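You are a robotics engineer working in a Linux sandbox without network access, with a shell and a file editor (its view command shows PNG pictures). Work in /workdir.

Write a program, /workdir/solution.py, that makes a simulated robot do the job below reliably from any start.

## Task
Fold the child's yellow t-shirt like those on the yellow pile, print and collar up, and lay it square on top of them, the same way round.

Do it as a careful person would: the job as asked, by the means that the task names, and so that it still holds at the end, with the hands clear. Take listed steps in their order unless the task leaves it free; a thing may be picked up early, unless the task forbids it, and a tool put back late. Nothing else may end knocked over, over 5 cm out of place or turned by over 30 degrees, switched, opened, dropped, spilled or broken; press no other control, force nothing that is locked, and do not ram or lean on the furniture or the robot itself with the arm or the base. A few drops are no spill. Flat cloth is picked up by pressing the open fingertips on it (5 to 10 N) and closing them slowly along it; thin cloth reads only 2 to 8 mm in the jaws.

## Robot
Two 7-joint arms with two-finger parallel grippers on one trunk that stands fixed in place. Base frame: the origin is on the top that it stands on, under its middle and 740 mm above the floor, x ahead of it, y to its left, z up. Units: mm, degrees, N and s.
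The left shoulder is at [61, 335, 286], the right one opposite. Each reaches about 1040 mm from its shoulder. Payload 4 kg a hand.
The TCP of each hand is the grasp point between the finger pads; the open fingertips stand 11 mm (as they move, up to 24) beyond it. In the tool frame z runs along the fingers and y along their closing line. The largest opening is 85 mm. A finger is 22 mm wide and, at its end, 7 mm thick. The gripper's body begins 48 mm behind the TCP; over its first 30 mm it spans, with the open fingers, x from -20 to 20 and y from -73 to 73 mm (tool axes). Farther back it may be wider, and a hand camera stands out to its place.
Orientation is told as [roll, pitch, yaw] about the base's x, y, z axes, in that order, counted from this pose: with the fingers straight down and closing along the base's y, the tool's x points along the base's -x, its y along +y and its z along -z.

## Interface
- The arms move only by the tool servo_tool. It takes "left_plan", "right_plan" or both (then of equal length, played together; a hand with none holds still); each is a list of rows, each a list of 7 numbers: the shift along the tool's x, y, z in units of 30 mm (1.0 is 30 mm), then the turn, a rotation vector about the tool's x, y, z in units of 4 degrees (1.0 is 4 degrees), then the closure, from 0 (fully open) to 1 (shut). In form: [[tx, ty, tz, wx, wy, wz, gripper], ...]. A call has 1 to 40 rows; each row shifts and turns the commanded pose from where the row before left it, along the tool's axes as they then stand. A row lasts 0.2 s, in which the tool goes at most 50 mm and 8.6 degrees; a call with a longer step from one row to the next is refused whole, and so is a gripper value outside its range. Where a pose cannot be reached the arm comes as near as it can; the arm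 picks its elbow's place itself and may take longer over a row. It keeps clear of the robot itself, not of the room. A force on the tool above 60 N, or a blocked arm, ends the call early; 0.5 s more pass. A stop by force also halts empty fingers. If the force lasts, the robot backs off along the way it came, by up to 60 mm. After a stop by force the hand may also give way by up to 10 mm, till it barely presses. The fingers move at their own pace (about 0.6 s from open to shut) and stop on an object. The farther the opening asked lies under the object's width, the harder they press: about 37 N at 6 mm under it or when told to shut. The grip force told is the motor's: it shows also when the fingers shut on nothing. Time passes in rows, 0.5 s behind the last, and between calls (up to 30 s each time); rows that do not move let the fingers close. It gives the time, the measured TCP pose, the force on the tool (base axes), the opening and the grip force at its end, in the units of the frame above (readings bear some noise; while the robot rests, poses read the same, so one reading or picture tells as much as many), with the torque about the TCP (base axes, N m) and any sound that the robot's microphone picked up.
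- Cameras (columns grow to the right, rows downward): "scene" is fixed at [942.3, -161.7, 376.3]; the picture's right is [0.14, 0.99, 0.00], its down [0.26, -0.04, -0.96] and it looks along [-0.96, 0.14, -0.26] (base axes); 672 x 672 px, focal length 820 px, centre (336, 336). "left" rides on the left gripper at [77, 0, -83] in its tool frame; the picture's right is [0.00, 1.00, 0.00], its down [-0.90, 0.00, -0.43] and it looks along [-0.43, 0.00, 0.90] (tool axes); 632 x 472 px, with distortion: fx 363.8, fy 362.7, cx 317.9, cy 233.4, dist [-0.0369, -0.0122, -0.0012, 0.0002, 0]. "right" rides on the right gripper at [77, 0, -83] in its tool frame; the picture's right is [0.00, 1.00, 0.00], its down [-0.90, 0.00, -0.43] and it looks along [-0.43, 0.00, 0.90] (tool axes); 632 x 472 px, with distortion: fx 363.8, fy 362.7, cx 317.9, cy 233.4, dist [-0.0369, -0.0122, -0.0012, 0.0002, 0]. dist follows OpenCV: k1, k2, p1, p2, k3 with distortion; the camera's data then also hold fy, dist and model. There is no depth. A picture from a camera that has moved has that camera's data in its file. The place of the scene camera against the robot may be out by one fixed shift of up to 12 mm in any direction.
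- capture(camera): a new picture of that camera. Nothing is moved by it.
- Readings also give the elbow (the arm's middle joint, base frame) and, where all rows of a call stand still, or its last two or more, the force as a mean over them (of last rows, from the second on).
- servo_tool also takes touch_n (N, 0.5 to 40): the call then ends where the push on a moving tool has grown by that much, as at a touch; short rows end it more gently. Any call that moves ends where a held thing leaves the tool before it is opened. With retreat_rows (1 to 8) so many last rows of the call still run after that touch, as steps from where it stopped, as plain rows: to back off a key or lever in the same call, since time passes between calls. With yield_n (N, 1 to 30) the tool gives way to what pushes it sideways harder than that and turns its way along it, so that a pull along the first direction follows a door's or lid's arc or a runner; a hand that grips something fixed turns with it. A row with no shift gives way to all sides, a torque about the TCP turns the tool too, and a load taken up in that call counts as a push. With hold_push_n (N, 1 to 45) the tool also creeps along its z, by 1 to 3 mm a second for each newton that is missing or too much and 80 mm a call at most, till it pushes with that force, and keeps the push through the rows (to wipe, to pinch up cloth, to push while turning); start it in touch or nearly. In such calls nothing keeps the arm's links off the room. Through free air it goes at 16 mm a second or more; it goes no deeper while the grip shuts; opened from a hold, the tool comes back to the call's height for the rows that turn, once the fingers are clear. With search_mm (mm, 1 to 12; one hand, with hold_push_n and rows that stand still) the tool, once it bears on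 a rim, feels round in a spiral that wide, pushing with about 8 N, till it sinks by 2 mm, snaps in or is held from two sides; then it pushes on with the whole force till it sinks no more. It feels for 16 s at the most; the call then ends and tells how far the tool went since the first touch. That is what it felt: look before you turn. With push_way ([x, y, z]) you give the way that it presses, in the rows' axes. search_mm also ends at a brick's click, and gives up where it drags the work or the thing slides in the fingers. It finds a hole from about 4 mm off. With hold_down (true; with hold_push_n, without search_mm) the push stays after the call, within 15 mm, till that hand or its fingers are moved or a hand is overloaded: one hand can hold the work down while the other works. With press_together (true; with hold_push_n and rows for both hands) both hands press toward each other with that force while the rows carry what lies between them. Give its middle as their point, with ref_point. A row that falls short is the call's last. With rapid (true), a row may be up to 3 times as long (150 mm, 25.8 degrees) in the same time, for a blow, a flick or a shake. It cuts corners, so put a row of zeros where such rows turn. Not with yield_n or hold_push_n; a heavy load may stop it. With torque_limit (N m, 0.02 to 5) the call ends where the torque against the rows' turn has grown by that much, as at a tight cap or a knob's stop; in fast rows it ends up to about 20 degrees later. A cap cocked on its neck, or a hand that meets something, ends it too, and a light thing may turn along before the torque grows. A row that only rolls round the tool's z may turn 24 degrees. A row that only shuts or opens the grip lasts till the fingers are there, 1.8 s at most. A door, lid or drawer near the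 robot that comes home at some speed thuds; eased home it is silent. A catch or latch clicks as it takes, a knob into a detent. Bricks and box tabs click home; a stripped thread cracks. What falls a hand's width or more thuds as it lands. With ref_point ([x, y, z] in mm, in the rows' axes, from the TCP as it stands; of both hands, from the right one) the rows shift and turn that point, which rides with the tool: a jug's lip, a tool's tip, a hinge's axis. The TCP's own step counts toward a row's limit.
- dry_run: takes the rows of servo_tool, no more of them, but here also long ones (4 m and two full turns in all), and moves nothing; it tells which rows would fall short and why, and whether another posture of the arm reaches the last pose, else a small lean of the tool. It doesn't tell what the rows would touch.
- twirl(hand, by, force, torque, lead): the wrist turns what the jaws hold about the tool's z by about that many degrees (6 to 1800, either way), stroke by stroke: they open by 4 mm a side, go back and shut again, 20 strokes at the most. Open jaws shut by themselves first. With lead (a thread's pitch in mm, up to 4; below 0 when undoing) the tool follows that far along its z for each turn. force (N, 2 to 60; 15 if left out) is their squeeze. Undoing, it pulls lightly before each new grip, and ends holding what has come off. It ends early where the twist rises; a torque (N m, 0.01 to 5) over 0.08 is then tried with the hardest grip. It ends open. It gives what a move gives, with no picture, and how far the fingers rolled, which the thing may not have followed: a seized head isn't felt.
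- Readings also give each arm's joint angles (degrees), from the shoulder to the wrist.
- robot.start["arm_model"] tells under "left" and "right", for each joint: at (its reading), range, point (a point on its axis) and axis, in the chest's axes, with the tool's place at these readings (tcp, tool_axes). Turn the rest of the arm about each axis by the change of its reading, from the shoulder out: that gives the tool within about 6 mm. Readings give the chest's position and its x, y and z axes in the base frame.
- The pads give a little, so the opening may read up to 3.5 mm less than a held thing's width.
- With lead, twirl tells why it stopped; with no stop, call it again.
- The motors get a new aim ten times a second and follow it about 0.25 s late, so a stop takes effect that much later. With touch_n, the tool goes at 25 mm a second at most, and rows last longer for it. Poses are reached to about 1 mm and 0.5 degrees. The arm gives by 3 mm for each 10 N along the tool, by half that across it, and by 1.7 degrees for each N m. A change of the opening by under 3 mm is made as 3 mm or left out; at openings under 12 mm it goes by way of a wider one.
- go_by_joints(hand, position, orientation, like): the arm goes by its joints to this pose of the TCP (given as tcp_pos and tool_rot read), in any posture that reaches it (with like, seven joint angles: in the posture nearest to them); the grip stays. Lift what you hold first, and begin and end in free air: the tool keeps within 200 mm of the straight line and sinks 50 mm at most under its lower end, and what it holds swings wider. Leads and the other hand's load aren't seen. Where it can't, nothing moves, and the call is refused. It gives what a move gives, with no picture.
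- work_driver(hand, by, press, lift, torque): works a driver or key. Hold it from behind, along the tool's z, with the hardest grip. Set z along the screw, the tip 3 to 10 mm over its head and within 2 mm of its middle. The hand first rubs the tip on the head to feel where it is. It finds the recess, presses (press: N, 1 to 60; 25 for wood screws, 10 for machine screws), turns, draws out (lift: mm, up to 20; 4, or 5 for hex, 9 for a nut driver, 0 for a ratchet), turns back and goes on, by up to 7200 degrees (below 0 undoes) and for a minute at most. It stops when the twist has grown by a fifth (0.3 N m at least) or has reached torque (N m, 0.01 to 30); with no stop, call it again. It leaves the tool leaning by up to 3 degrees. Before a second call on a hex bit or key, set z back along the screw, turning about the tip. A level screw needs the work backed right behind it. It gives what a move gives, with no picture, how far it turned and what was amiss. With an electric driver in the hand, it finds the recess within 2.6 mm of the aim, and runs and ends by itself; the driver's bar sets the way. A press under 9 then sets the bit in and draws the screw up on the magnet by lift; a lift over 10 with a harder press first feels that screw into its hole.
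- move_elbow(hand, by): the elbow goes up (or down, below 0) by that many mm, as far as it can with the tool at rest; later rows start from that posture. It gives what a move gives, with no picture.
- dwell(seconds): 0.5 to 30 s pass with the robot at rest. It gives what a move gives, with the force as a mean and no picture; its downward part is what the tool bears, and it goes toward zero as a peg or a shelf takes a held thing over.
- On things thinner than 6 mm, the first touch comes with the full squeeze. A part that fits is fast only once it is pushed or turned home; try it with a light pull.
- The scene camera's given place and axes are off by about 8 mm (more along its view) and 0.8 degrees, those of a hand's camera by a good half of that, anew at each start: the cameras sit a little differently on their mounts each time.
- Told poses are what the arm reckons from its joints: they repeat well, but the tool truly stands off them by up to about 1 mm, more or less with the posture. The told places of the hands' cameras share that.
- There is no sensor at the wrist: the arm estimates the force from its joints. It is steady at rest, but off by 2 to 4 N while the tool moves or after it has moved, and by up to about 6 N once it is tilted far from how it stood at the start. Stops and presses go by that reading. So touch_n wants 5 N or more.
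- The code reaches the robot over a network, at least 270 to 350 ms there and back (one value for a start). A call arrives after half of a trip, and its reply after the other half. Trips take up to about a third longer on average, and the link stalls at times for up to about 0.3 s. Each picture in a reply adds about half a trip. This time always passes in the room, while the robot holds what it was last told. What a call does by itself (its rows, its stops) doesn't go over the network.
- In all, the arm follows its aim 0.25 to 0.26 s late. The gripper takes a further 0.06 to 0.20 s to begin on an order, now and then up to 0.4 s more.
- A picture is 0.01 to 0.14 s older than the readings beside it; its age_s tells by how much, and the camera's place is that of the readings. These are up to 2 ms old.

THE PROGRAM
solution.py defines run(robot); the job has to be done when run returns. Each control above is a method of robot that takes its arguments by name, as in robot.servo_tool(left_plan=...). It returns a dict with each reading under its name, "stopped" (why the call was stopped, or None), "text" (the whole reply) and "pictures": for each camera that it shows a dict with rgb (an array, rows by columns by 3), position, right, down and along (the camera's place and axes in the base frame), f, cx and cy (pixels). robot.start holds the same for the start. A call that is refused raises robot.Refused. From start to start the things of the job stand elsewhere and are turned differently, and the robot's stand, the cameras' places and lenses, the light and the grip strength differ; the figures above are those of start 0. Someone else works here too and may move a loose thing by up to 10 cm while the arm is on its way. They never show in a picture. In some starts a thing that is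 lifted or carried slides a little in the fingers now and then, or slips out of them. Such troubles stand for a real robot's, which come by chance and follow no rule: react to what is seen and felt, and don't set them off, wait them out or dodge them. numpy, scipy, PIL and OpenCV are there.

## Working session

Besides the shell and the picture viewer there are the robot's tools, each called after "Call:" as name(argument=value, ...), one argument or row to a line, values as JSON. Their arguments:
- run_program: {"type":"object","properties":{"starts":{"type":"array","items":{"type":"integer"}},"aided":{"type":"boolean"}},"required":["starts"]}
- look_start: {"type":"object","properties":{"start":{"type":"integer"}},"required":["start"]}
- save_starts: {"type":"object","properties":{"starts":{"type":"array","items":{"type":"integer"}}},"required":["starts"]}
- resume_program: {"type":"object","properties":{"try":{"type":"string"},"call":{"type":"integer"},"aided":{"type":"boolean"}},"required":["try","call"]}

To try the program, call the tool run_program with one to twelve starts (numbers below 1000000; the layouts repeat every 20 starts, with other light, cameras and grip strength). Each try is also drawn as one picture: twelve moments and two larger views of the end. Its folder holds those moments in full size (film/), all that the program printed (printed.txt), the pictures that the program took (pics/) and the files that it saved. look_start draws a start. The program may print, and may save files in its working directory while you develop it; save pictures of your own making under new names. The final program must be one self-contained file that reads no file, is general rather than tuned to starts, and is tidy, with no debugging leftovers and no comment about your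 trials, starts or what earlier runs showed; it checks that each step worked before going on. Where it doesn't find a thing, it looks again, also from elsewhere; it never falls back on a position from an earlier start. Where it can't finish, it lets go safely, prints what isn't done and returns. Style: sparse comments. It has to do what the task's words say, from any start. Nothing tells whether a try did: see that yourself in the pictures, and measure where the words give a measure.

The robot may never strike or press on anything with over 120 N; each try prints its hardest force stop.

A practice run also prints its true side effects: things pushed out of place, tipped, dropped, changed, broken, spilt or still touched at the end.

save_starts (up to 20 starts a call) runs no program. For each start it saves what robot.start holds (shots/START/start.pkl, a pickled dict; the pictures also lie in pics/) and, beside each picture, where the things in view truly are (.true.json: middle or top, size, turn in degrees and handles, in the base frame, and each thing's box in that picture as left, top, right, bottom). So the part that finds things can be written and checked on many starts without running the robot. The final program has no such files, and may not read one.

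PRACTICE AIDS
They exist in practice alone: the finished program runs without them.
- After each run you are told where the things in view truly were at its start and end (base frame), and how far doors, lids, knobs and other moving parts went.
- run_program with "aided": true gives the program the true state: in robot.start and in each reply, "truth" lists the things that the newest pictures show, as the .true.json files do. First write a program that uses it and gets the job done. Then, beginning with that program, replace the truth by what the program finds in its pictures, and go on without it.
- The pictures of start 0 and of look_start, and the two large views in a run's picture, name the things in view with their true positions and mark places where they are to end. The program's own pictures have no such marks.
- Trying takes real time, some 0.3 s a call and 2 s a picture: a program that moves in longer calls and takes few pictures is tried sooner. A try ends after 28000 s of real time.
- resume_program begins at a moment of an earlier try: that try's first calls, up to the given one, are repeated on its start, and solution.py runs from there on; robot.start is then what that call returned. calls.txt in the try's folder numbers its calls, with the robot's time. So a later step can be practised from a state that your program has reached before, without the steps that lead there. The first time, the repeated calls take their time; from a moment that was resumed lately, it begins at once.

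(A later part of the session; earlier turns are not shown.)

Call:
run_program(
  starts=[21,22,23,24,25,28,29,7,27,6,11,18],
  aided=true,
)

```text
start 21: the program ran to its end; ended at 247 s after 100 calls; force stops 0; side effects: none; picture: runs/015_start21/film.png
truly, at the start (base frame, mm): yellow t-shirt middle [315.0, -4.0, 2.0], its own corners (two of the hem, then the upper outer ends) [[518.0, 150.0, 2.0], [523.0, -151.0, 3.0], [218.0, -236.0, 3.0], [210.0, 224.0, 3.0]], the middle of its top edge [135.0, -7.0, 2.0], 100% lying open; folded yellow t-shirt middle [305.0, 425.0, 30.0], turned 76.0 degrees; folded yellow t-shirt middle [310.0, 418.0, 10.0], turned 73.0 degrees
truly, at the end (base frame, mm): yellow t-shirt middle [312.0, 424.0, 52.0], its own corners (two of the hem, then the upper outer ends) [[221.0, 406.0, 46.0], [251.0, 481.0, 48.0], [258.0, 408.0, 56.0], [287.0, 474.0, 52.0]], the middle of its top edge [212.0, 453.0, 42.0], 30% lying open; folded yellow t-shirt middle [306.0, 425.0, 30.0], turned 76.0 degrees; folded yellow t-shirt middle [310.0, 418.0, 10.0], turned 73.0 degrees; indigo packet middle [315.0, -460.0, 11.0], turned 98.0 degrees; brown mailer right inner wall middle [388.0, -573.0, 2.0], turned to 0.0 degrees (shut 90.0, open 0.0); brown mailer right wall top middle [388.0, -608.0, 2.0], turned to 0.0 degrees (shut 90.0, open 0.0); brown mailer right outer wall middle [388.0, -644.0, 2.0], turned to -0.0 degrees (shut 90.0, open 0.0); brown mailer right front ear middle [476.0, -655.0, 2.0], turned to -0.0 degrees (shut 90.0, open 0.0); brown mailer right back ear middle [300.0, -655.0, 2.0], turned to 0.0 degrees (shut 90.0, open 0.0)
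truly, parts that move: brown mailer right inner wall turns from 90 (shut) to 0 (open) degrees: 0 at the start, 0 to 0 on the way, 0 at the end; brown mailer right wall top turns from 90 (shut) to 0 (open) degrees: 0 at the start, 0 to 0 on the way, 0 at the end; brown mailer right outer wall turns from 90 (shut) to 0 (open) degrees: -0 at the start, -0 to -0 on the way, -0 at the end; brown mailer right front ear turns from 90 (shut) to 0 (open) degrees: -0 at the start, -0 to -0 on the way, -0 at the end; brown mailer right back ear turns from 90 (shut) to 0 (open) degrees: 0 at the start, 0 to 0 on the way, 0 at the end
While folding the right side in: test drop.
The shirt lies folded on the pile.

start 22: the program ran to its end; ended at 210 s after 84 calls; force stops 0; side effects: none; picture: runs/015_start22/film.png
truly, at the start (base frame, mm): yellow t-shirt middle [255.0, 10.0, 2.0], its own corners (two of the hem, then the upper outer ends) [[460.0, 161.0, 2.0], [460.0, -141.0, 3.0], [154.0, -220.0, 3.0], [154.0, 240.0, 3.0]], the middle of its top edge [75.0, 10.0, 2.0], 100% lying open; folded yellow t-shirt middle [357.0, 339.0, 30.0], turned 88.0 degrees; folded yellow t-shirt middle [363.0, 333.0, 10.0], turned 85.0 degrees
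truly, at the end (base frame, mm): yellow t-shirt middle [369.0, 336.0, 52.0], its own corners (two of the hem, then the upper outer ends) [[290.0, 311.0, 50.0], [284.0, 371.0, 49.0], [329.0, 306.0, 63.0], [336.0, 312.0, 49.0]], the middle of its top edge [267.0, 341.0, 42.0], 30% lying open; folded yellow t-shirt middle [357.0, 339.0, 30.0], turned 88.0 degrees; folded yellow t-shirt middle [363.0, 333.0, 10.0], turned 85.0 degrees; indigo packet middle [265.0, -510.0, 11.0], turned 98.0 degrees; brown mailer right inner wall middle [338.0, -623.0, 2.0], turned to 0.0 degrees (shut 90.0, open 0.0); brown mailer right wall top middle [338.0, -658.0, 2.0], turned to 0.0 degrees (shut 90.0, open 0.0); brown mailer right front ear middle [426.0, -705.0, 2.0], turned to -0.0 degrees (shut 90.0, open 0.0); brown mailer right outer wall middle [338.0, -694.0, 2.0], turned to -0.0 degrees (shut 90.0, open 0.0)
truly, parts that move: brown mailer right inner wall turns from 90 (shut) to 0 (open) degrees: 0 at the start, 0 to 0 on the way, 0 at the end; brown mailer right wall top turns from 90 (shut) to 0 (open) degrees: 0 at the start, 0 to 0 on the way, 0 at the end; brown mailer right front ear turns from 90 (shut) to 0 (open) degrees: -0 at the start, -0 to -0 on the way, -0 at the end; brown mailer right outer wall turns from 90 (shut) to 0 (open) degrees: -0 at the start, -0 to -0 on the way, -0 at the end
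The shirt lies folded on the pile.

start 23: the program ran to its end; ended at 261 s after 107 calls; force stops 0; side effects: none; picture: runs/015_start23/film.png
truly, at the start (base frame, mm): yellow t-shirt middle [255.0, 10.0, 2.0], its own corners (two of the hem, then the upper outer ends) [[460.0, 161.0, 2.0], [460.0, -141.0, 3.0], [154.0, -220.0, 3.0], [154.0, 240.0, 3.0]], the middle of its top edge [75.0, 10.0, 2.0], 100% lying open; folded yellow t-shirt middle [282.0, 363.0, 30.0], turned 103.0 degrees; folded yellow t-shirt middle [289.0, 359.0, 10.0], turned 100.0 degrees
truly, at the end (base frame, mm): yellow t-shirt middle [293.0, 368.0, 53.0], its own corners (two of the hem, then the upper outer ends) [[229.0, 312.0, 49.0], [214.0, 379.0, 46.0], [253.0, 328.0, 61.0], [252.0, 398.0, 57.0]], the middle of its top edge [187.0, 342.0, 42.0], 30% lying open; folded yellow t-shirt middle [282.0, 363.0, 30.0], turned 103.0 degrees; folded yellow t-shirt middle [289.0, 359.0, 10.0], turned 100.0 degrees; indigo packet middle [265.0, -510.0, 11.0], turned 98.0 degrees; brown mailer right inner wall middle [338.0, -623.0, 2.0], turned to 0.0 degrees (shut 90.0, open 0.0); brown mailer right wall top middle [338.0, -658.0, 2.0], turned to 0.0 degrees (shut 90.0, open 0.0); brown mailer right front ear middle [426.0, -705.0, 2.0], turned to -0.0 degrees (shut 90.0, open 0.0); brown mailer right outer wall middle [338.0, -694.0, 2.0], turned to -0.0 degrees (shut 90.0, open 0.0)
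truly, parts that move: brown mailer right inner wall turns from 90 (shut) to 0 (open) degrees: 0 at the start, 0 to 0 on the way, 0 at the end; brown mailer right wall top turns from 90 (shut) to 0 (open) degrees: 0 at the start, 0 to 0 on the way, 0 at the end; brown mailer right front ear turns from 90 (shut) to 0 (open) degrees: -0 at the start, -0 to -0 on the way, -0 at the end; brown mailer right outer wall turns from 90 (shut) to 0 (open) degrees: -0 at the start, -0 to -0 on the way, -0 at the end
While folding the hem up: test drop.
The shirt lies folded on the pile.

start 24: the program ran to its end; ended at 204 s after 84 calls; force stops 0; side effects: none; picture: runs/015_start24/film.png
truly, at the start (base frame, mm): yellow t-shirt middle [255.0, 10.0, 2.0], its own corners (two of the hem, then the upper outer ends) [[460.0, 161.0, 2.0], [460.0, -141.0, 3.0], [154.0, -220.0, 3.0], [154.0, 240.0, 3.0]], the middle of its top edge [75.0, 10.0, 2.0], 100% lying open; folded yellow t-shirt middle [361.0, 334.0, 30.0], turned 98.0 degrees; folded yellow t-shirt middle [368.0, 329.0, 10.0], turned 96.0 degrees
truly, at the end (base frame, mm): yellow t-shirt middle [366.0, 340.0, 53.0], its own corners (two of the hem, then the upper outer ends) [[358.0, 305.0, 54.0], [285.0, 362.0, 50.0], [324.0, 298.0, 56.0], [298.0, 368.0, 51.0]], the middle of its top edge [262.0, 338.0, 41.0], 30% lying open; folded yellow t-shirt middle [368.0, 329.0, 10.0], turned 96.0 degrees; indigo packet middle [265.0, -510.0, 11.0], turned 98.0 degrees; brown mailer right inner wall middle [338.0, -623.0, 2.0], turned to 0.0 degrees (shut 90.0, open 0.0); brown mailer right wall top middle [338.0, -658.0, 2.0], turned to 0.0 degrees (shut 90.0, open 0.0); brown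 mailer right front ear middle [426.0, -705.0, 2.0], turned to -0.0 degrees (shut 90.0, open 0.0); brown mailer right outer wall middle [338.0, -694.0, 2.0], turned to -0.0 degrees (shut 90.0, open 0.0)
truly, parts that move: brown mailer right inner wall turns from 90 (shut) to 0 (open) degrees: 0 at the start, 0 to 0 on the way, 0 at the end; brown mailer right outer wall turns from 90 (shut) to 0 (open) degrees: -0 at the start, -0 to -0 on the way, -0 at the end; brown mailer right wall top turns from 90 (shut) to 0 (open) degrees: 0 at the start, 0 to 0 on the way, 0 at the end; brown mailer right front ear turns from 90 (shut) to 0 (open) degrees: -0 at the start, -0 to -0 on the way, -0 at the end
The shirt lies folded on the pile.

start 25: the program ran to its end; ended at 257 s after 106 calls; force stops 0; side effects: none; picture: runs/015_start25/film.png
truly, at the start (base frame, mm): yellow t-shirt middle [255.0, 10.0, 2.0], its own corners (two of the hem, then the upper outer ends) [[460.0, 161.0, 2.0], [460.0, -141.0, 3.0], [154.0, -220.0, 3.0], [154.0, 240.0, 3.0]], the middle of its top edge [75.0, 10.0, 2.0], 100% lying open; folded yellow t-shirt middle [283.0, 353.0, 30.0], turned 100.0 degrees; folded yellow t-shirt middle [290.0, 349.0, 10.0], turned 97.0 degrees
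truly, at the end (base frame, mm): yellow t-shirt middle [285.0, 358.0, 51.0], its own corners (two of the hem, then the upper outer ends) [[218.0, 303.0, 48.0], [204.0, 386.0, 47.0], [230.0, 326.0, 54.0], [242.0, 387.0, 52.0]], the middle of its top edge [177.0, 344.0, 36.0], 31% lying open; folded yellow t-shirt middle [283.0, 353.0, 30.0], turned 100.0 degrees; folded yellow t-shirt middle [290.0, 349.0, 10.0], turned 97.0 degrees; indigo packet middle [265.0, -510.0, 11.0], turned 98.0 degrees; brown mailer right inner wall middle [338.0, -623.0, 2.0], turned to 0.0 degrees (shut 90.0, open 0.0); brown mailer right wall top middle [338.0, -658.0, 2.0], turned to 0.0 degrees (shut 90.0, open 0.0); brown mailer right front ear middle [426.0, -705.0, 2.0], turned to -0.0 degrees (shut 90.0, open 0.0); brown mailer right outer wall middle [338.0, -694.0, 2.0], turned to -0.0 degrees (shut 90.0, open 0.0)
truly, parts that move: brown mailer right inner wall turns from 90 (shut) to 0 (open) degrees: 0 at the start, 0 to 0 on the way, 0 at the end; brown mailer right wall top turns from 90 (shut) to 0 (open) degrees: 0 at the start, 0 to 0 on the way, 0 at the end; brown mailer right front ear turns from 90 (shut) to 0 (open) degrees: -0 at the start, -0 to -0 on the way, -0 at the end; brown mailer right outer wall turns from 90 (shut) to 0 (open) degrees: -0 at the start, -0 to -0 on the way, -0 at the end
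While folding the hem up: test drop.
The shirt lies folded on the pile.

start 28: the program ran to its end; ended at 211 s after 86 calls; force stops 0; side effects: none; picture: runs/015_start28/film.png
truly, at the start (base frame, mm): yellow t-shirt middle [305.0, 10.0, 2.0], its own corners (two of the hem, then the upper outer ends) [[510.0, 161.0, 2.0], [510.0, -141.0, 3.0], [204.0, -220.0, 3.0], [204.0, 240.0, 3.0]], the middle of its top edge [125.0, 10.0, 2.0], 100% lying open; folded yellow t-shirt middle [419.0, 268.0, 30.0], turned 90.0 degrees; folded yellow t-shirt middle [425.0, 262.0, 10.0], turned 87.0 degrees
truly, at the end (base frame, mm): yellow t-shirt middle [426.0, 268.0, 52.0], its own corners (two of the hem, then the upper outer ends) [[336.0, 204.0, 50.0], [348.0, 298.0, 50.0], [376.0, 244.0, 53.0], [385.0, 310.0, 51.0]], the middle of its top edge [325.0, 270.0, 42.0], 30% lying open; folded yellow t-shirt middle [419.0, 268.0, 30.0], turned 90.0 degrees; folded yellow t-shirt middle [425.0, 262.0, 10.0], turned 87.0 degrees; indigo packet middle [315.0, -510.0, 11.0], turned 98.0 degrees; brown mailer right inner wall middle [388.0, -623.0, 2.0], turned to 0.0 degrees (shut 90.0, open 0.0); brown mailer right wall top middle [388.0, -658.0, 2.0], turned to 0.0 degrees (shut 90.0, open 0.0); brown mailer right outer wall middle [388.0, -694.0, 2.0], turned to -0.0 degrees (shut 90.0, open 0.0); brown mailer right front ear middle [476.0, -705.0, 2.0], turned to -0.0 degrees (shut 90.0, open 0.0); brown mailer right back ear middle [300.0, -705.0, 2.0], turned to 0.0 degrees (shut 90.0, open 0.0)
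truly, parts that move: brown mailer right inner wall turns from 90 (shut) to 0 (open) degrees: 0 at the start, 0 to 0 on the way, 0 at the end; brown mailer right wall top turns from 90 (shut) to 0 (open) degrees: 0 at the start, 0 to 0 on the way, 0 at the end; brown mailer right outer wall turns from 90 (shut) to 0 (open) degrees: -0 at the start, -0 to -0 on the way, -0 at the end; brown mailer right front ear turns from 90 (shut) to 0 (open) degrees: -0 at the start, -0 to -0 on the way, -0 at the end; brown mailer right back ear turns from 90 (shut) to 0 (open) degrees: 0 at the start, 0 to 0 on the way, 0 at the end
The shirt lies folded on the pile.

start 29: the program ran to its end; ended at 205 s after 84 calls; force stops 0; side effects: none; picture: runs/015_start29/film.png
truly, at the start (base frame, mm): yellow t-shirt middle [255.0, 10.0, 2.0], its own corners (two of the hem, then the upper outer ends) [[460.0, 161.0, 2.0], [460.0, -141.0, 3.0], [154.0, -220.0, 3.0], [154.0, 240.0, 3.0]], the middle of its top edge [75.0, 10.0, 2.0], 100% lying open; folded yellow t-shirt middle [359.0, 349.0, 30.0], turned 102.0 degrees; folded yellow t-shirt middle [367.0, 344.0, 10.0], turned 99.0 degrees
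truly, at the end (base frame, mm): yellow t-shirt middle [372.0, 348.0, 52.0], its own corners (two of the hem, then the upper outer ends) [[298.0, 299.0, 49.0], [289.0, 358.0, 51.0], [342.0, 303.0, 56.0], [328.0, 383.0, 52.0]], the middle of its top edge [270.0, 324.0, 42.0], 29% lying open; folded yellow t-shirt middle [360.0, 349.0, 30.0], turned 102.0 degrees; folded yellow t-shirt middle [367.0, 344.0, 10.0], turned 99.0 degrees; indigo packet middle [265.0, -510.0, 11.0], turned 98.0 degrees; brown mailer right inner wall middle [338.0, -623.0, 2.0], turned to 0.0 degrees (shut 90.0, open 0.0); brown mailer right wall top middle [338.0, -658.0, 2.0], turned to 0.0 degrees (shut 90.0, open 0.0); brown mailer right front ear middle [426.0, -705.0, 2.0], turned to -0.0 degrees (shut 90.0, open 0.0); brown mailer right outer wall middle [338.0, -694.0, 2.0], turned to -0.0 degrees (shut 90.0, open 0.0)
truly, parts that move: brown mailer right inner wall turns from 90 (shut) to 0 (open) degrees: 0 at the start, 0 to 0 on the way, 0 at the end; brown mailer right wall top turns from 90 (shut) to 0 (open) degrees: 0 at the start, 0 to 0 on the way, 0 at the end; brown mailer right front ear turns from 90 (shut) to 0 (open) degrees: -0 at the start, -0 to -0 on the way, -0 at the end; brown mailer right outer wall turns from 90 (shut) to 0 (open) degrees: -0 at the start, -0 to -0 on the way, -0 at the end
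The shirt lies folded on the pile.

start 7: the program ran to its end; ended at 236 s after 94 calls; force stops 0; side effects: none; picture: runs/015_start7/film.png
truly, at the start (base frame, mm): yellow t-shirt middle [340.0, 2.0, 2.0], its own corners (two of the hem, then the upper outer ends) [[546.0, 151.0, 2.0], [544.0, -150.0, 3.0], [237.0, -227.0, 3.0], [241.0, 233.0, 3.0]], the middle of its top edge [160.0, 4.0, 2.0], 100% lying open; folded yellow t-shirt middle [416.0, 368.0, 30.0], turned 99.0 degrees; folded yellow t-shirt middle [423.0, 364.0, 10.0], turned 97.0 degrees
truly, at the end (base frame, mm): yellow t-shirt middle [421.0, 369.0, 52.0], its own corners (two of the hem, then the upper outer ends) [[349.0, 322.0, 47.0], [343.0, 395.0, 49.0], [379.0, 319.0, 56.0], [369.0, 407.0, 51.0]], the middle of its top edge [317.0, 345.0, 39.0], 30% lying open; folded yellow t-shirt middle [418.0, 369.0, 30.0], turned 99.0 degrees; folded yellow t-shirt middle [423.0, 364.0, 10.0], turned 97.0 degrees; indigo packet middle [315.0, -460.0, 11.0], turned 98.0 degrees; brown mailer right inner wall middle [388.0, -573.0, 2.0], turned to 0.0 degrees (shut 90.0, open 0.0); brown mailer right wall top middle [388.0, -608.0, 2.0], turned to 0.0 degrees (shut 90.0, open 0.0); brown mailer right outer wall middle [388.0, -644.0, 2.0], turned to -0.0 degrees (shut 90.0, open 0.0); brown mailer right front ear middle [476.0, -655.0, 2.0], turned to -0.0 degrees (shut 90.0, open 0.0); brown mailer right back ear middle [300.0, -655.0, 2.0], turned to 0.0 degrees (shut 90.0, open 0.0); brown mailer right lid wing middle [211.0, -664.0, 2.0], turned to 0.0 degrees (shut 90.0, open 0.0)
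truly, parts that move: brown mailer right inner wall turns from 90 (shut) to 0 (open) degrees: 0 at the start, 0 to 0 on the way, 0 at the end; brown mailer right front ear turns from 90 (shut) to 0 (open) degrees: -0 at the start, -0 to -0 on the way, -0 at the end; brown mailer right lid wing turns from 90 (shut) to 0 (open) degrees: 0 at the start, 0 to 0 on the way, 0 at the end; brown mailer right wall top turns from 90 (shut) to 0 (open) degrees: 0 at the start, 0 to 0 on the way, 0 at the end; brown mailer right outer wall turns from 90 (shut) to 0 (open) degrees: -0 at the start, -0 to -0 on the way, -0 at the end; brown mailer right back ear turns from 90 (shut) to 0 (open) degrees: 0 at the start, 0 to 0 on the way, 0 at the end
The shirt lies folded on the pile.

start 27: the program ran to its end; ended at 246 s after 94 calls; force stops 0; side effects: none; picture: runs/015_start27/film.png
truly, at the start (base frame, mm): yellow t-shirt middle [340.0, 2.0, 2.0], its own corners (two of the hem, then the upper outer ends) [[546.0, 151.0, 2.0], [544.0, -150.0, 3.0], [237.0, -227.0, 3.0], [241.0, 233.0, 3.0]], the middle of its top edge [160.0, 4.0, 2.0], 100% lying open; folded yellow t-shirt middle [416.0, 368.0, 30.0], turned 99.0 degrees; folded yellow t-shirt middle [423.0, 364.0, 10.0], turned 97.0 degrees
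truly, at the end (base frame, mm): yellow t-shirt middle [425.0, 368.0, 51.0], its own corners (two of the hem, then the upper outer ends) [[346.0, 322.0, 49.0], [345.0, 391.0, 50.0], [396.0, 320.0, 56.0], [368.0, 396.0, 51.0]], the middle of its top edge [322.0, 359.0, 42.0], 29% lying open; folded yellow t-shirt middle [417.0, 368.0, 30.0], turned 99.0 degrees; folded yellow t-shirt middle [423.0, 364.0, 10.0], turned 97.0 degrees; indigo packet middle [315.0, -460.0, 11.0], turned 98.0 degrees; brown mailer right inner wall middle [388.0, -573.0, 2.0], turned to 0.0 degrees (shut 90.0, open 0.0); brown mailer right wall top middle [388.0, -608.0, 2.0], turned to 0.0 degrees (shut 90.0, open 0.0); brown mailer right outer wall middle [388.0, -644.0, 2.0], turned to -0.0 degrees (shut 90.0, open 0.0); brown mailer right front ear middle [476.0, -655.0, 2.0], turned to -0.0 degrees (shut 90.0, open 0.0); brown mailer right back ear middle [300.0, -655.0, 2.0], turned to 0.0 degrees (shut 90.0, open 0.0)
truly, parts that move: brown mailer right inner wall turns from 90 (shut) to 0 (open) degrees: 0 at the start, 0 to 0 on the way, 0 at the end; brown mailer right wall top turns from 90 (shut) to 0 (open) degrees: 0 at the start, 0 to 0 on the way, 0 at the end; brown mailer right outer wall turns from 90 (shut) to 0 (open) degrees: -0 at the start, -0 to -0 on the way, -0 at the end; brown mailer right front ear turns from 90 (shut) to 0 (open) degrees: -0 at the start, -0 to -0 on the way, -0 at the end; brown mailer right back ear turns from 90 (shut) to 0 (open) degrees: 0 at the start, 0 to 0 on the way, 0 at the end
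The shirt lies folded on the pile.

start 6: the program ran to its end; ended at 213 s after 85 calls; force stops 0; side effects: none; picture: runs/015_start6/film.png
truly, at the start (base frame, mm): yellow t-shirt middle [319.0, -50.0, 2.0], its own corners (two of the hem, then the upper outer ends) [[534.0, 87.0, 2.0], [513.0, -214.0, 3.0], [203.0, -272.0, 3.0], [234.0, 187.0, 3.0]], the middle of its top edge [140.0, -37.0, 2.0], 100% lying open; folded yellow t-shirt middle [394.0, 356.0, 30.0], turned 68.0 degrees; folded yellow t-shirt middle [398.0, 349.0, 10.0], turned 66.0 degrees
truly, at the end (base frame, mm): yellow t-shirt middle [407.0, 350.0, 53.0], its own corners (two of the hem, then the upper outer ends) [[317.0, 337.0, 45.0], [344.0, 411.0, 47.0], [347.0, 340.0, 62.0], [394.0, 401.0, 53.0]], the middle of its top edge [309.0, 385.0, 42.0], 30% lying open; folded yellow t-shirt middle [398.0, 349.0, 10.0], turned 66.0 degrees; indigo packet middle [315.0, -510.0, 11.0], turned 98.0 degrees; brown mailer right inner wall middle [388.0, -623.0, 2.0], turned to 0.0 degrees (shut 90.0, open 0.0); brown mailer right wall top middle [388.0, -658.0, 2.0], turned to 0.0 degrees (shut 90.0, open 0.0); brown mailer right outer wall middle [388.0, -694.0, 2.0], turned to -0.0 degrees (shut 90.0, open 0.0); brown mailer right front ear middle [476.0, -705.0, 2.0], turned to -0.0 degrees (shut 90.0, open 0.0); brown mailer right back ear middle [300.0, -705.0, 2.0], turned to 0.0 degrees (shut 90.0, open 0.0)
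truly, parts that move: brown mailer right inner wall turns from 90 (shut) to 0 (open) degrees: 0 at the start, 0 to 0 on the way, 0 at the end; brown mailer right wall top turns from 90 (shut) to 0 (open) degrees: 0 at the start, 0 to 0 on the way, 0 at the end; brown mailer right outer wall turns from 90 (shut) to 0 (open) degrees: -0 at the start, -0 to -0 on the way, -0 at the end; brown mailer right front ear turns from 90 (shut) to 0 (open) degrees: -0 at the start, -0 to -0 on the way, -0 at the end; brown mailer right back ear turns from 90 (shut) to 0 (open) degrees: 0 at the start, 0 to 0 on the way, 0 at the end
The shirt lies folded on the pile.

start 11: the program ran to its end; ended at 232 s after 85 calls; force stops 0; side effects: none; picture: runs/015_start11/film.png
truly, at the start (base frame, mm): yellow t-shirt middle [255.0, 110.0, 2.0], its own corners (two of the hem, then the upper outer ends) [[460.0, 261.0, 2.0], [460.0, -41.0, 3.0], [154.0, -120.0, 3.0], [154.0, 340.0, 3.0]], the middle of its top edge [75.0, 110.0, 2.0], 100% lying open; folded yellow t-shirt middle [351.0, 400.0, 30.0], turned 93.0 degrees; folded yellow t-shirt middle [357.0, 394.0, 10.0], turned 90.0 degrees
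truly, at the end (base frame, mm): yellow t-shirt middle [361.0, 401.0, 52.0], its own corners (two of the hem, then the upper outer ends) [[276.0, 364.0, 49.0], [283.0, 425.0, 52.0], [324.0, 357.0, 55.0], [321.0, 451.0, 56.0]], the middle of its top edge [257.0, 395.0, 42.0], 29% lying open; folded yellow t-shirt middle [351.0, 400.0, 30.0], turned 93.0 degrees; folded yellow t-shirt middle [357.0, 394.0, 10.0], turned 90.0 degrees; indigo packet middle [265.0, -410.0, 11.0], turned 98.0 degrees; brown mailer right inner wall middle [338.0, -523.0, 2.0], turned to 0.0 degrees (shut 90.0, open 0.0); brown mailer right wall top middle [338.0, -558.0, 2.0], turned to 0.0 degrees (shut 90.0, open 0.0); brown mailer right front ear middle [426.0, -605.0, 2.0], turned to -0.0 degrees (shut 90.0, open 0.0); brown mailer right outer wall middle [338.0, -594.0, 2.0], turned to -0.0 degrees (shut 90.0, open 0.0); brown mailer right back ear middle [250.0, -605.0, 2.0], turned to 0.0 degrees (shut 90.0, open 0.0); brown mailer front wall middle [427.0, -720.0, 2.0], turned to 0.0 degrees (shut 90.0, open 0.0); brown mailer middle [338.0, -720.0, 2.0], turned 90.0 degrees
truly, parts that move: brown mailer right inner wall turns from 90 (shut) to 0 (open) degrees: 0 at the start, 0 to 0 on the way, 0 at the end; brown mailer right front ear turns from 90 (shut) to 0 (open) degrees: -0 at the start, -0 to -0 on the way, -0 at the end; brown mailer right outer wall turns from 90 (shut) to 0 (open) degrees: -0 at the start, -0 to -0 on the way, -0 at the end; brown mailer front wall turns from 90 (shut) to 0 (open) degrees: 0 at the start, 0 to 0 on the way, 0 at the end; brown mailer right wall top turns from 90 (shut) to 0 (open) degrees: 0 at the start, 0 to 0 on the way, 0 at the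 end; brown mailer right back ear turns from 90 (shut) to 0 (open) degrees: 0 at the start, 0 to 0 on the way, 0 at the end
The shirt lies folded on the pile.

start 18: the program ran to its end; ended at 223 s after 85 calls; force stops 0; side effects: none; picture: runs/015_start18/film.png
truly, at the start (base frame, mm): yellow t-shirt middle [305.0, -90.0, 2.0], its own corners (two of the hem, then the upper outer ends) [[510.0, 61.0, 2.0], [510.0, -241.0, 3.0], [204.0, -320.0, 3.0], [204.0, 140.0, 3.0]], the middle of its top edge [125.0, -90.0, 2.0], 100% lying open; folded yellow t-shirt middle [417.0, 229.0, 30.0], turned 97.0 degrees; folded yellow t-shirt middle [423.0, 225.0, 10.0], turned 94.0 degrees; brown mailer right inner wall middle [388.0, -723.0, 2.0], turned to 0.0 degrees (shut 90.0, open 0.0); brown mailer right wall top middle [388.0, -758.0, 2.0], turned to 0.0 degrees (shut 90.0, open 0.0); brown mailer right front ear middle [476.0, -805.0, 2.0], turned to -0.0 degrees (shut 90.0, open 0.0)
truly, at the end (base frame, mm): yellow t-shirt middle [425.0, 230.0, 52.0], its own corners (two of the hem, then the upper outer ends) [[330.0, 201.0, 50.0], [330.0, 255.0, 51.0], [402.0, 179.0, 56.0], [402.0, 266.0, 50.0]], the middle of its top edge [329.0, 216.0, 52.0], 28% lying open; folded yellow t-shirt middle [426.0, 230.0, 30.0], turned 97.0 degrees; folded yellow t-shirt middle [423.0, 225.0, 10.0], turned 94.0 degrees; indigo packet middle [315.0, -610.0, 11.0], turned 98.0 degrees; brown mailer right inner wall middle [388.0, -723.0, 2.0], turned to 0.0 degrees (shut 90.0, open 0.0)
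truly, parts that move: brown mailer right inner wall turns from 90 (shut) to 0 (open) degrees: 0 at the start, 0 to 0 on the way, 0 at the end; brown mailer right wall top turns from 90 (shut) to 0 (open) degrees: 0 at the start, 0 to 0 on the way, 0 at the end; brown mailer right front ear turns from 90 (shut) to 0 (open) degrees: -0 at the start, -0 to -0 on the way, -0 at the end
The shirt lies folded on the pile.
```

```bash
cd /workdir && ls runs | tail -15 && python dev/ends.py v/a.jpg 4 1.3 runs/015_start{21,22,23,24,25,28,29,7,27,6,11,18} && wc -l dev/main.py
```

```text
014_start26
014_start27
014_start29
015_start11
015_start18
015_start21
015_start22
015_start23
015_start24
015_start25
015_start27
015_start28
015_start29
015_start6
015_start7
835 dev/main.py
```

```bash
cd /workdir && sed -n 1,420p dev/main.py
```

```text
"""Folds a t-shirt that lies print down and lays it, print up, on the pile beside it.

Both sides go in, the hem goes up to the collar, the packet is turned half round under
the fingertips, and both hands lift it by its fold and turn it over onto the pile.
"""
from functools import partial

import cv2
import numpy as np
from scipy import ndimage, optimize, spatial, stats
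from scipy.spatial.transform import Rotation

HANDS = ("left", "right")
SIDE = {"left": 1, "right": -1}
UP = np.array([0.0, 0.0, 1.0])
DOWN = np.diag([-1.0, 1.0, -1.0])

SHOULDER = {h: np.array([61.0, 335.0 * SIDE[h], 286.0]) for h in HANDS}
SHOULDER_ROOM = 135  # from a shoulder's column to the middle of a gripper's body
WRIST_BEHIND_TIPS = 334
WRIST_REACH = (274, 695)
REST_JOINTS = [-25, 28, -35, 95, 18, 62, 135]
SPLAY = 21  # outward lean that keeps the cameras of two facing hands apart
HALF_SPAN = 67  # the least that facing hands keep from their middle

SIDE_BITE, HEM_BITE, FOLD_BITE = 25, 20, 30  # cloth taken into the fingers
TAPER = 8  # the creases close in toward the hem, so that it stays hidden under the chest
DRAG = 45  # how far the collar is drawn in on the pile

GRID_ORIGIN = np.array([0, -520])
GRID = np.moveaxis(np.mgrid[:680, :1180], 0, -1) + GRID_ORIGIN.astype(float)
NO_FIX = np.zeros(6)


class Trouble(Exception):
    """A step did not work, and may be tried again."""


class CannotFinish(Exception):
    """The job has to be left undone."""


# ---------------------------------------------------------------- geometry

def turn(axis, degrees):
    return Rotation.from_rotvec(np.asarray(axis) / np.linalg.norm(axis) * degrees, degrees=True).as_matrix()


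def tool(yaw=0, pitch=0, roll=0):
    return Rotation.from_euler("xyz", [roll, pitch, yaw], degrees=True).as_matrix() @ DOWN


def closure(width):
    return float(np.clip(1 - width / 85, 0, 1))


def tips_beyond_tcp(width):
    return np.sqrt(57.15 ** 2 - (width / 2 - 6) ** 2) - 32.97


def tips_at(point, R, width, inward=None):
    """Pose with the fingertips' lowest corner at point; with inward, that of the finger on that side."""
    point = point + UP * 11 * abs(R[2, 0])
    if inward is not None:
        point = point - R[:, 1] * np.sign(R[:, 1] @ inward) * width / 2
    return point - R[:, 2] * tips_beyond_tcp(width), R, closure(width)


class Frame:
    """Axes on the table: a along the garment, b to the left of a."""

    def __init__(self, origin, yaw):
        self.origin = np.array([origin[0], origin[1], 0.0])
        self.yaw = yaw
        self.a = np.array([np.cos(np.radians(yaw)), np.sin(np.radians(yaw)), 0.0])
        self.b = np.cross(UP, self.a)

    def at(self, a, b, z=0):
        return self.origin + a * self.a + b * self.b + z * UP

    def local(self, points):
        offset = np.asarray(points)[..., :2] - self.origin[:2]
        return offset @ self.a[:2], offset @ self.b[:2]

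    def ahead(self, a):
        return Frame(self.at(a, 0), self.yaw)

    def toward(self, other, share):
        return Frame(self.origin + (other.origin - self.origin) * share, self.yaw + (other.yaw - self.yaw) * share)


def out_of_reach(hand, point, R):
    distance = np.linalg.norm(point - R[:, 2] * WRIST_BEHIND_TIPS - SHOULDER[hand])
    return max(0, WRIST_REACH[0] - distance, distance - WRIST_REACH[1])


def upright(hand, point, F, roll=0, pitch=0):
    """Rotation of a hand that closes along F.b, as near to pitch as the arm reaches, and its pitch."""
    def rotation(p):
        return turn(F.a, roll) @ tool(F.yaw, p)

    best = min(range(-30, 46), key=lambda p: abs(p - pitch) + 10 * out_of_reach(hand, point, rotation(p)))
    return rotation(best), best


def splayed(hand, F, pitch, splay=SPLAY):
    return turn(F.b, pitch) @ turn(F.a, -SIDE[hand] * splay) @ tool(F.yaw + SIDE[hand] * 90)


def crowded(points, F, pitch):
    """Whether one of two facing hands comes too near a shoulder."""
    bodies = [points[h] - splayed(h, F, pitch)[:, 2] * 110 for h in HANDS]
    return any(np.linalg.norm((body - SHOULDER[h])[:2]) < SHOULDER_ROOM for body in bodies for h in HANDS)


def facing(points, F, pitch):
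    """Rotations of two facing hands that close along F.a, as near to pitch as the arms can go."""
    while pitch < 42 and crowded(points, F, pitch):
        pitch += 1

    def cost(angles, hand):
        beyond = out_of_reach(hand, points[hand], splayed(hand, F, *angles))
        return (angles[0] - pitch) ** 2 + 3 * (angles[1] - SPLAY) ** 2 + 100 * beyond ** 2

    found = {h: optimize.minimize(cost, [pitch, SPLAY], args=(h,), bounds=[(-20, 45), (SPLAY, 45)]).x for h in HANDS}
    return {h: splayed(h, F, *found[h]) for h in HANDS}


def pair(F, span, z=0):
    return {h: F.at(0, SIDE[h] * span, z) for h in HANDS}


def holding(F, span, z, pitch):
    """Fingertip points and rotations of two hands that hold an edge across F."""
    points = pair(F, span, z)
    return points, facing(points, F, pitch)


# ---------------------------------------------------------------- arms

class Arms:
    """Moves the hands through poses (position, rotation, closure) given in the base frame."""

    def __init__(self, robot):
        self.robot = robot
        self.now = robot.start
        self.aim = {h: self.measured(h) + (closure(self.width(h)),) for h in HANDS}

    def measured(self, hand):
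        roll, pitch, yaw = self.now[hand + "_tool_rot"]
        return np.array(self.now[hand + "_tcp_pos"], float), tool(yaw, pitch, roll)

    def width(self, hand):
        return self.now[hand + "_gripper_width"]

    def shifted(self, hand, by, grip=None):
        position, R, closed = self.aim[hand]
        return position + by, R, closed if grip is None else grip

    def resume(self, grips):
        for hand, grip in grips.items():
            self.aim[hand] = self.measured(hand) + (grip,)

    def rows(self, ways, step):
        rows, at = {h: [] for h in ways}, dict(self.aim)
        for goals in zip(*ways.values()):
            goals = dict(zip(ways, goals))
            shift = {h: goals[h][0] - at[h][0] for h in ways}
            spin = {h: Rotation.from_matrix(at[h][1].T @ goals[h][1]).as_rotvec(degrees=True) for h in ways}
            count = int(max(max(np.linalg.norm(shift[h]) / step, np.linalg.norm(spin[h]) / 8.3) for h in ways)) + 1
            for h in ways:
                for i in range(count):
                    R = at[h][1] @ Rotation.from_rotvec(spin[h] * i / count, degrees=True).as_matrix()
                    grip = at[h][2] + (goals[h][2] - at[h][2]) * (i + 1) / count
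                    rows[h].append([*(R.T @ shift[h] / count / 30), *(spin[h] / count / 4), min(max(grip, 0), 1)])
            at.update(goals)
        return rows

    def move(self, ways, step=45, **options):
        """Plays hand -> poses. Returns whether an asked-for touch ended the move."""
        rows = self.rows(ways, step)
        for first in range(0, len(next(iter(rows.values()))), 40):
            plans = {h + "_plan": rows[h][first:first + 40] for h in ways}
            try:
                self.now = self.robot.servo_tool(**plans, **options)
            except self.robot.Refused as refusal:
                self.resume({h: self.aim[h][2] for h in ways})
                raise Trouble(f"a move was refused ({refusal})") from None
            short = "out of reach" in self.now["text"]
            if self.now["stopped"] or short:
                self.resume({h: plans[h + "_plan"][-1][6] for h in ways})
            if self.now["stopped"]:
                if "touch_n" in options:
                    return True
                raise Trouble(f"a move was stopped ({self.now['stopped']})")
            if short:
                if any(np.linalg.norm(self.aim[h][0] - ways[h][-1][0]) > 15 for h in ways):
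                    raise Trouble("a pose was out of reach")
                return False
        self.aim.update({h: ways[h][-1] for h in ways})
        return False

    def rest(self, hands=HANDS):
        """Takes the hands to their own sides and the arms to their usual posture."""
        blocked = [hand for hand in hands if not self.go_to_rest(hand)]
        for hand in blocked:
            if not self.go_to_rest(hand):
                self.move({hand: [self.rest_pose(hand)]})

    def rest_pose(self, hand):
        return np.array([430.0, 360.0 * SIDE[hand], 240.0]), tool(35 * SIDE[hand]), self.aim[hand][2]

    def go_to_rest(self, hand):
        pose = self.rest_pose(hand)
        usual = np.abs(np.subtract(self.now[hand + "_joint angles"], REST_JOINTS)).max() < 20
        if usual and np.linalg.norm(self.aim[hand][0] - pose[0]) < 5:
            return True
        try:
            self.now = self.robot.go_by_joints(hand=hand, position=pose[0].tolist(),
                                               orientation=[0, 0, 35 * SIDE[hand]], like=REST_JOINTS)
        except self.robot.Refused:
            return False
        self.aim[hand] = self.measured(hand) + pose[2:] if self.now["stopped"] else pose
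        return not self.now["stopped"]

    def touch(self, hand, point, R, start):
        """Lowers the open fingertips onto what lies at point and returns their height."""
        self.move({hand: [tips_at(point + UP * (start + 70), R, 85), tips_at(point + UP * start, R, 85)]})
        if not self.move({hand: [tips_at(point - UP * 5, R, 85)]}, step=3, touch_n=6):
            raise Trouble("the fingertips felt nothing")
        return self.aim[hand][0][2] - tips_at(point, R, 85)[0][2]

    def pinch(self, points, R, bite, inward, height, thickness):
        """One finger pins the cloth at the point while the other sweeps the edge up against it."""
        def pose(hand, above, share):
            return tips_at(points[hand] + UP * (height[hand] + above), R[hand], (bite + 8) * share, inward)

        self.move({h: [pose(h, 10, 1)] for h in points})
        self.move({h: [pose(h, 0, 1)] for h in points}, step=6)
        self.move({h: [pose(h, 0, max(0, 1 - i / 5.5))[:2] + pose(h, 0, (6 - i) / 5)[2:] for i in range(1, 7)]
                   for h in points})
        if min(self.width(h) for h in points) < thickness:
            self.let_go({h: points[h] + UP * (height[h] + 6) for h in points}, R, -inward, width=30)
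            raise Trouble("the fingers did not catch the cloth's edge")

    def carry(self, path, step, no_return=1.0):
        """Takes the cloth through (points, rotations). If a hand loses it before the share no_return
        of the path, what is still held is taken back; later on the path is finished."""
        hands = list(path[0][0])
        ways = {h: [self.aim[h]] + [tips_at(points[h], R[h], 0) for points, R in path] for h in hands}
        try:
            self.move({h: ways[h][1:] for h in hands}, step)
            if min(self.width(h) for h in hands) < 0.6:
                raise Trouble("the cloth slipped out of the fingers")
        except Trouble:
            at = sum(np.linalg.norm([pose[0] - self.aim[h][0] for pose in ways[h]], axis=1) for h in hands).argmin()
            if at <= no_return * len(path):
                self.move({h: ways[h][at::-1] for h in hands}, step)
                raise
            self.move({h: ways[h][min(at + 1, len(path)):] for h in hands}, step)

    def let_go(self, points, R, way, brush=35, dip=2, width=20):
        """Opens, and strokes the pinched edge flat on the way out."""
        self.move({h: [tips_at(points[h] + way, R[h], 0)[:2] + (closure(width),),
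                       tips_at(points[h] + way * 5, R[h], width),
                       tips_at(points[h] + way * (5 + brush) / 2 - UP * dip, R[h], width),
                       tips_at(points[h] + way * brush - UP * dip, R[h], width),
                       tips_at(points[h] + way * (brush + 10) + UP * 35, R[h], width)] for h in points})

    def withdraw(self):
        """Opens what is shut and lifts the hands clear."""
        shut = {h: [self.shifted(h, UP * 3, closure(35))] * 2 for h in HANDS if self.aim[h][2] > closure(15)}
        if shut:
            self.move(shut)
        low = {h: [self.shifted(h, UP * (170 - self.aim[h][0][2]))] for h in HANDS if self.aim[h][0][2] < 150}
        if low:
            self.move(low)


# ---------------------------------------------------------------- vision

def camera_pose(picture, fix):
    axes = np.stack([picture["right"], picture["down"], picture["along"]], 1)
    return picture["position"] + axes @ fix[:3], axes @ Rotation.from_rotvec(fix[3:], degrees=True).as_matrix()


def from_above(picture, z, fix):
    """The picture laid onto the level z at 1 mm a pixel; black where the camera does not see."""
    position, axes = camera_pose(picture, fix)
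    rays = (np.dstack([GRID, np.full(GRID.shape[:2], z)]) - position) @ axes
    depth = np.maximum(rays[..., 2], 1)
    x, y = rays[..., 0] / depth, rays[..., 1] / depth
    k1, k2, p1, p2, k3 = picture.get("dist", np.zeros(5))
    r2 = np.minimum(x * x + y * y, 2)
    scale = 1 + r2 * (k1 + r2 * (k2 + r2 * k3))
    u = picture["cx"] + picture["f"] * (x * scale + 2 * p1 * x * y + p2 * (r2 + 2 * x * x))
    v = picture["cy"] + picture.get("fy", picture["f"]) * (y * scale + p1 * (r2 + 2 * y * y) + 2 * p2 * x * y)
    u[r2 >= 2] = -9
    rgb = cv2.GaussianBlur(np.ascontiguousarray(picture["rgb"]), (0, 0), 0.7)
    return cv2.remap(rgb, u.astype(np.float32), v.astype(np.float32), cv2.INTER_LINEAR)


def colours(image):
    """Masks of the yellow cloth with its red print, of the print alone, and of the grey table."""
    r, g, b = np.moveaxis(image.astype(np.float32) + 1, -1, 0)
    warm = (b < 0.72 * g) & (r > 35)
    cloth_tone = np.median((g / r)[warm]) if warm.any() else 0.8
    printed = (g < 0.85 * cloth_tone * r) & (r > 45)
    grey = (b > 0.8 * g) & (g > 0.8 * r) & (g > 8)
    table_tone = np.median(g[grey]) if grey.any() else 0
    return warm | printed, printed, grey & (g > 0.45 * table_tone)


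def table_end(picture, fix):
    """x of the table's far edge at y = 0, and its slope."""
    grey = colours(from_above(picture, 0, fix))[2]
    labels, count = ndimage.label(ndimage.binary_opening(grey, np.ones((5, 5))))
    if not count:
        raise CannotFinish("the table was not seen")
    table = labels == np.bincount(labels[labels > 0]).argmax()
    columns = [j for j in range(0, table.shape[1], 4) if table[:, j].sum() > 20]
    ends = np.array([np.flatnonzero(table[:, j])[-1] for j in columns]) + GRID_ORIGIN[0]
    ys = np.array(columns) + GRID_ORIGIN[1]
    lines = [(x, s) for s in np.arange(-0.15, 0.15, 0.005) for x in np.unique(np.round(ends - s * ys))]
    return max(lines, key=lambda line: np.sum(np.abs(ends - line[0] - line[1] * ys) < 2))


def profile(out, across, low, high):
    """How far an outline reaches in each narrow band between low and high."""
    bands = [(c, out[np.abs(across - c) <= 2]) for c in np.arange(low, high, 4)]
    found = np.array([(c, values.max()) for c, values in bands if len(values)])
    if len(found) < 4:
        raise Trouble("a garment's outline has no straight edges")
    return found.T


class View:
    """A hand camera's picture laid onto the level z, without what lies past the table's end."""

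    def __init__(self, picture, fix, z, table):
        self.picture, self.fix, self.z = picture, fix, z
        self.image = from_above(picture, z, fix)
        position, _ = camera_pose(picture, fix)
        ground = position[:2] + (GRID - position[:2]) * position[2] / (position[2] - z)
        on_table = ground[..., 0] <= table[0] + table[1] * ground[..., 1] + 1
        self.cloth, self.printed, self.grey = colours(self.image * on_table[..., None])

    def patches(self):
        labels, count = ndimage.label(ndimage.binary_opening(self.cloth, np.ones((7, 7))))
        areas = np.bincount(labels.ravel())
        return [Patch(ndimage.binary_fill_holes(labels == i), self) for i in range(1, count + 1) if areas[i] > 6000]

    def find_again(self, patch):
        """The turn (about its middle) and shift that the patch has had since it was seen; None if it lies still."""
        steps = np.arange(-120, 121, 4)
        shifts = np.stack(np.meshgrid(steps, steps), -1).reshape(-1, 2)
        angles = np.arange(-30, 31, 3)

        def sample(mask, offset, angle):
            points = (patch.outline + offset * patch.normal - patch.middle)[::8] @ turn(UP, angle)[:2, :2].T
            cells = np.rint(points + patch.middle + shifts[:, None] - GRID_ORIGIN)
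            return ndimage.map_coordinates(mask, np.moveaxis(cells, -1, 0), order=0)

        score = np.array([np.sum(sample(self.cloth, -8, t) & sample(self.grey, 8, t), 1) for t in angles])
        in_place = score[np.abs(angles) <= 3][:, np.linalg.norm(shifts, axis=1) < 7].max()
        if in_place >= 0.7 * score.max():
            return None
        best = np.argwhere(score >= 0.93 * score.max())
        return np.median(angles[best[:, 0]]), np.median(shifts[best[:, 1]], 0)


class Patch:
    """A garment seen from above, with a frame in the middle of its straight end (hem or fold)."""

    def __init__(self, mask, view):
        contour = max(cv2.findContours(mask.astype(np.uint8), cv2.RETR_EXTERNAL, cv2.CHAIN_APPROX_NONE)[0], key=len)
        points = ndimage.gaussian_filter1d(contour[:, 0, ::-1].astype(float), 2, axis=0, mode="wrap") + GRID_ORIGIN
        tangent = np.roll(points, -5, 0) - np.roll(points, 5, 0)
        normal = tangent[:, ::-1] * [1, -1] / np.maximum(np.linalg.norm(tangent, axis=1), 1e-6)[:, None]
        self.view = view
        self.area = mask.sum()
        self.middle = GRID[mask].mean(0)
        self.normal = normal * np.sign(np.sum((points - self.middle) * normal))
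        self.outline = points + 0.5 * self.normal
        self.print_points = GRID[view.printed & ndimage.binary_erosion(mask, iterations=12)]
        self.frame = self.a = self.b = self.width = self.length = None

    def outline_with(self, fix):
        """Where the outline lies if the camera sits on its mount as fix says."""
        view = self.view
        position, axes = camera_pose(view.picture, view.fix)
        rays = (np.column_stack([self.outline, np.full(len(self.outline), view.z)]) - position) @ axes
        position, axes = camera_pose(view.picture, fix)
        rays = rays @ axes.T
        return (position + rays * (view.z - position[2]) / rays[:, 2:])[:, :2]

    def square(self, heading):
        """Fits the straight end that faces about along heading, and the sides next to it."""
        grain = np.angle(np.sum((self.normal @ [1, 1j]) ** 4), deg=True) / 4
        F = Frame(self.middle, heading + (grain - heading + 45) % 90 - 45)
        for _ in range(3):
            a, b = F.local(self.outline)
            low, high = max(a.min() + 50, a.max() - 190), a.max() - 20
            left, right = (stats.theilslopes(*profile(s * b, a, low, high)[::-1])[:2] for s in (1, -1))
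            sides = [s * (line[1] + line[0] * (low + high) / 2) for s, line in ((1, left), (-1, right))]
            end = stats.theilslopes(*profile(a, b, sides[1] + 15, sides[0] - 15)[::-1])[:2]
            slope = (left[0] - right[0] - 2 * end[0]) / 4
            mid = np.mean(sides)
            reach = end[1] + end[0] * mid
            F = Frame(F.at(reach, mid + slope * (reach - (low + high) / 2)), F.yaw + np.degrees(np.arctan(slope)))
        self.frame, self.width = F, sides[0] - sides[1]
        self.a, self.b = F.local(self.outline)
        self.length = -self.a.min()
        return self

    def centre(self):
        return self.frame.ahead(-self.length / 2)

    def end_at(self, b):
        return np.median(profile(self.a, self.b, b - 10, b + 10)[1])
```

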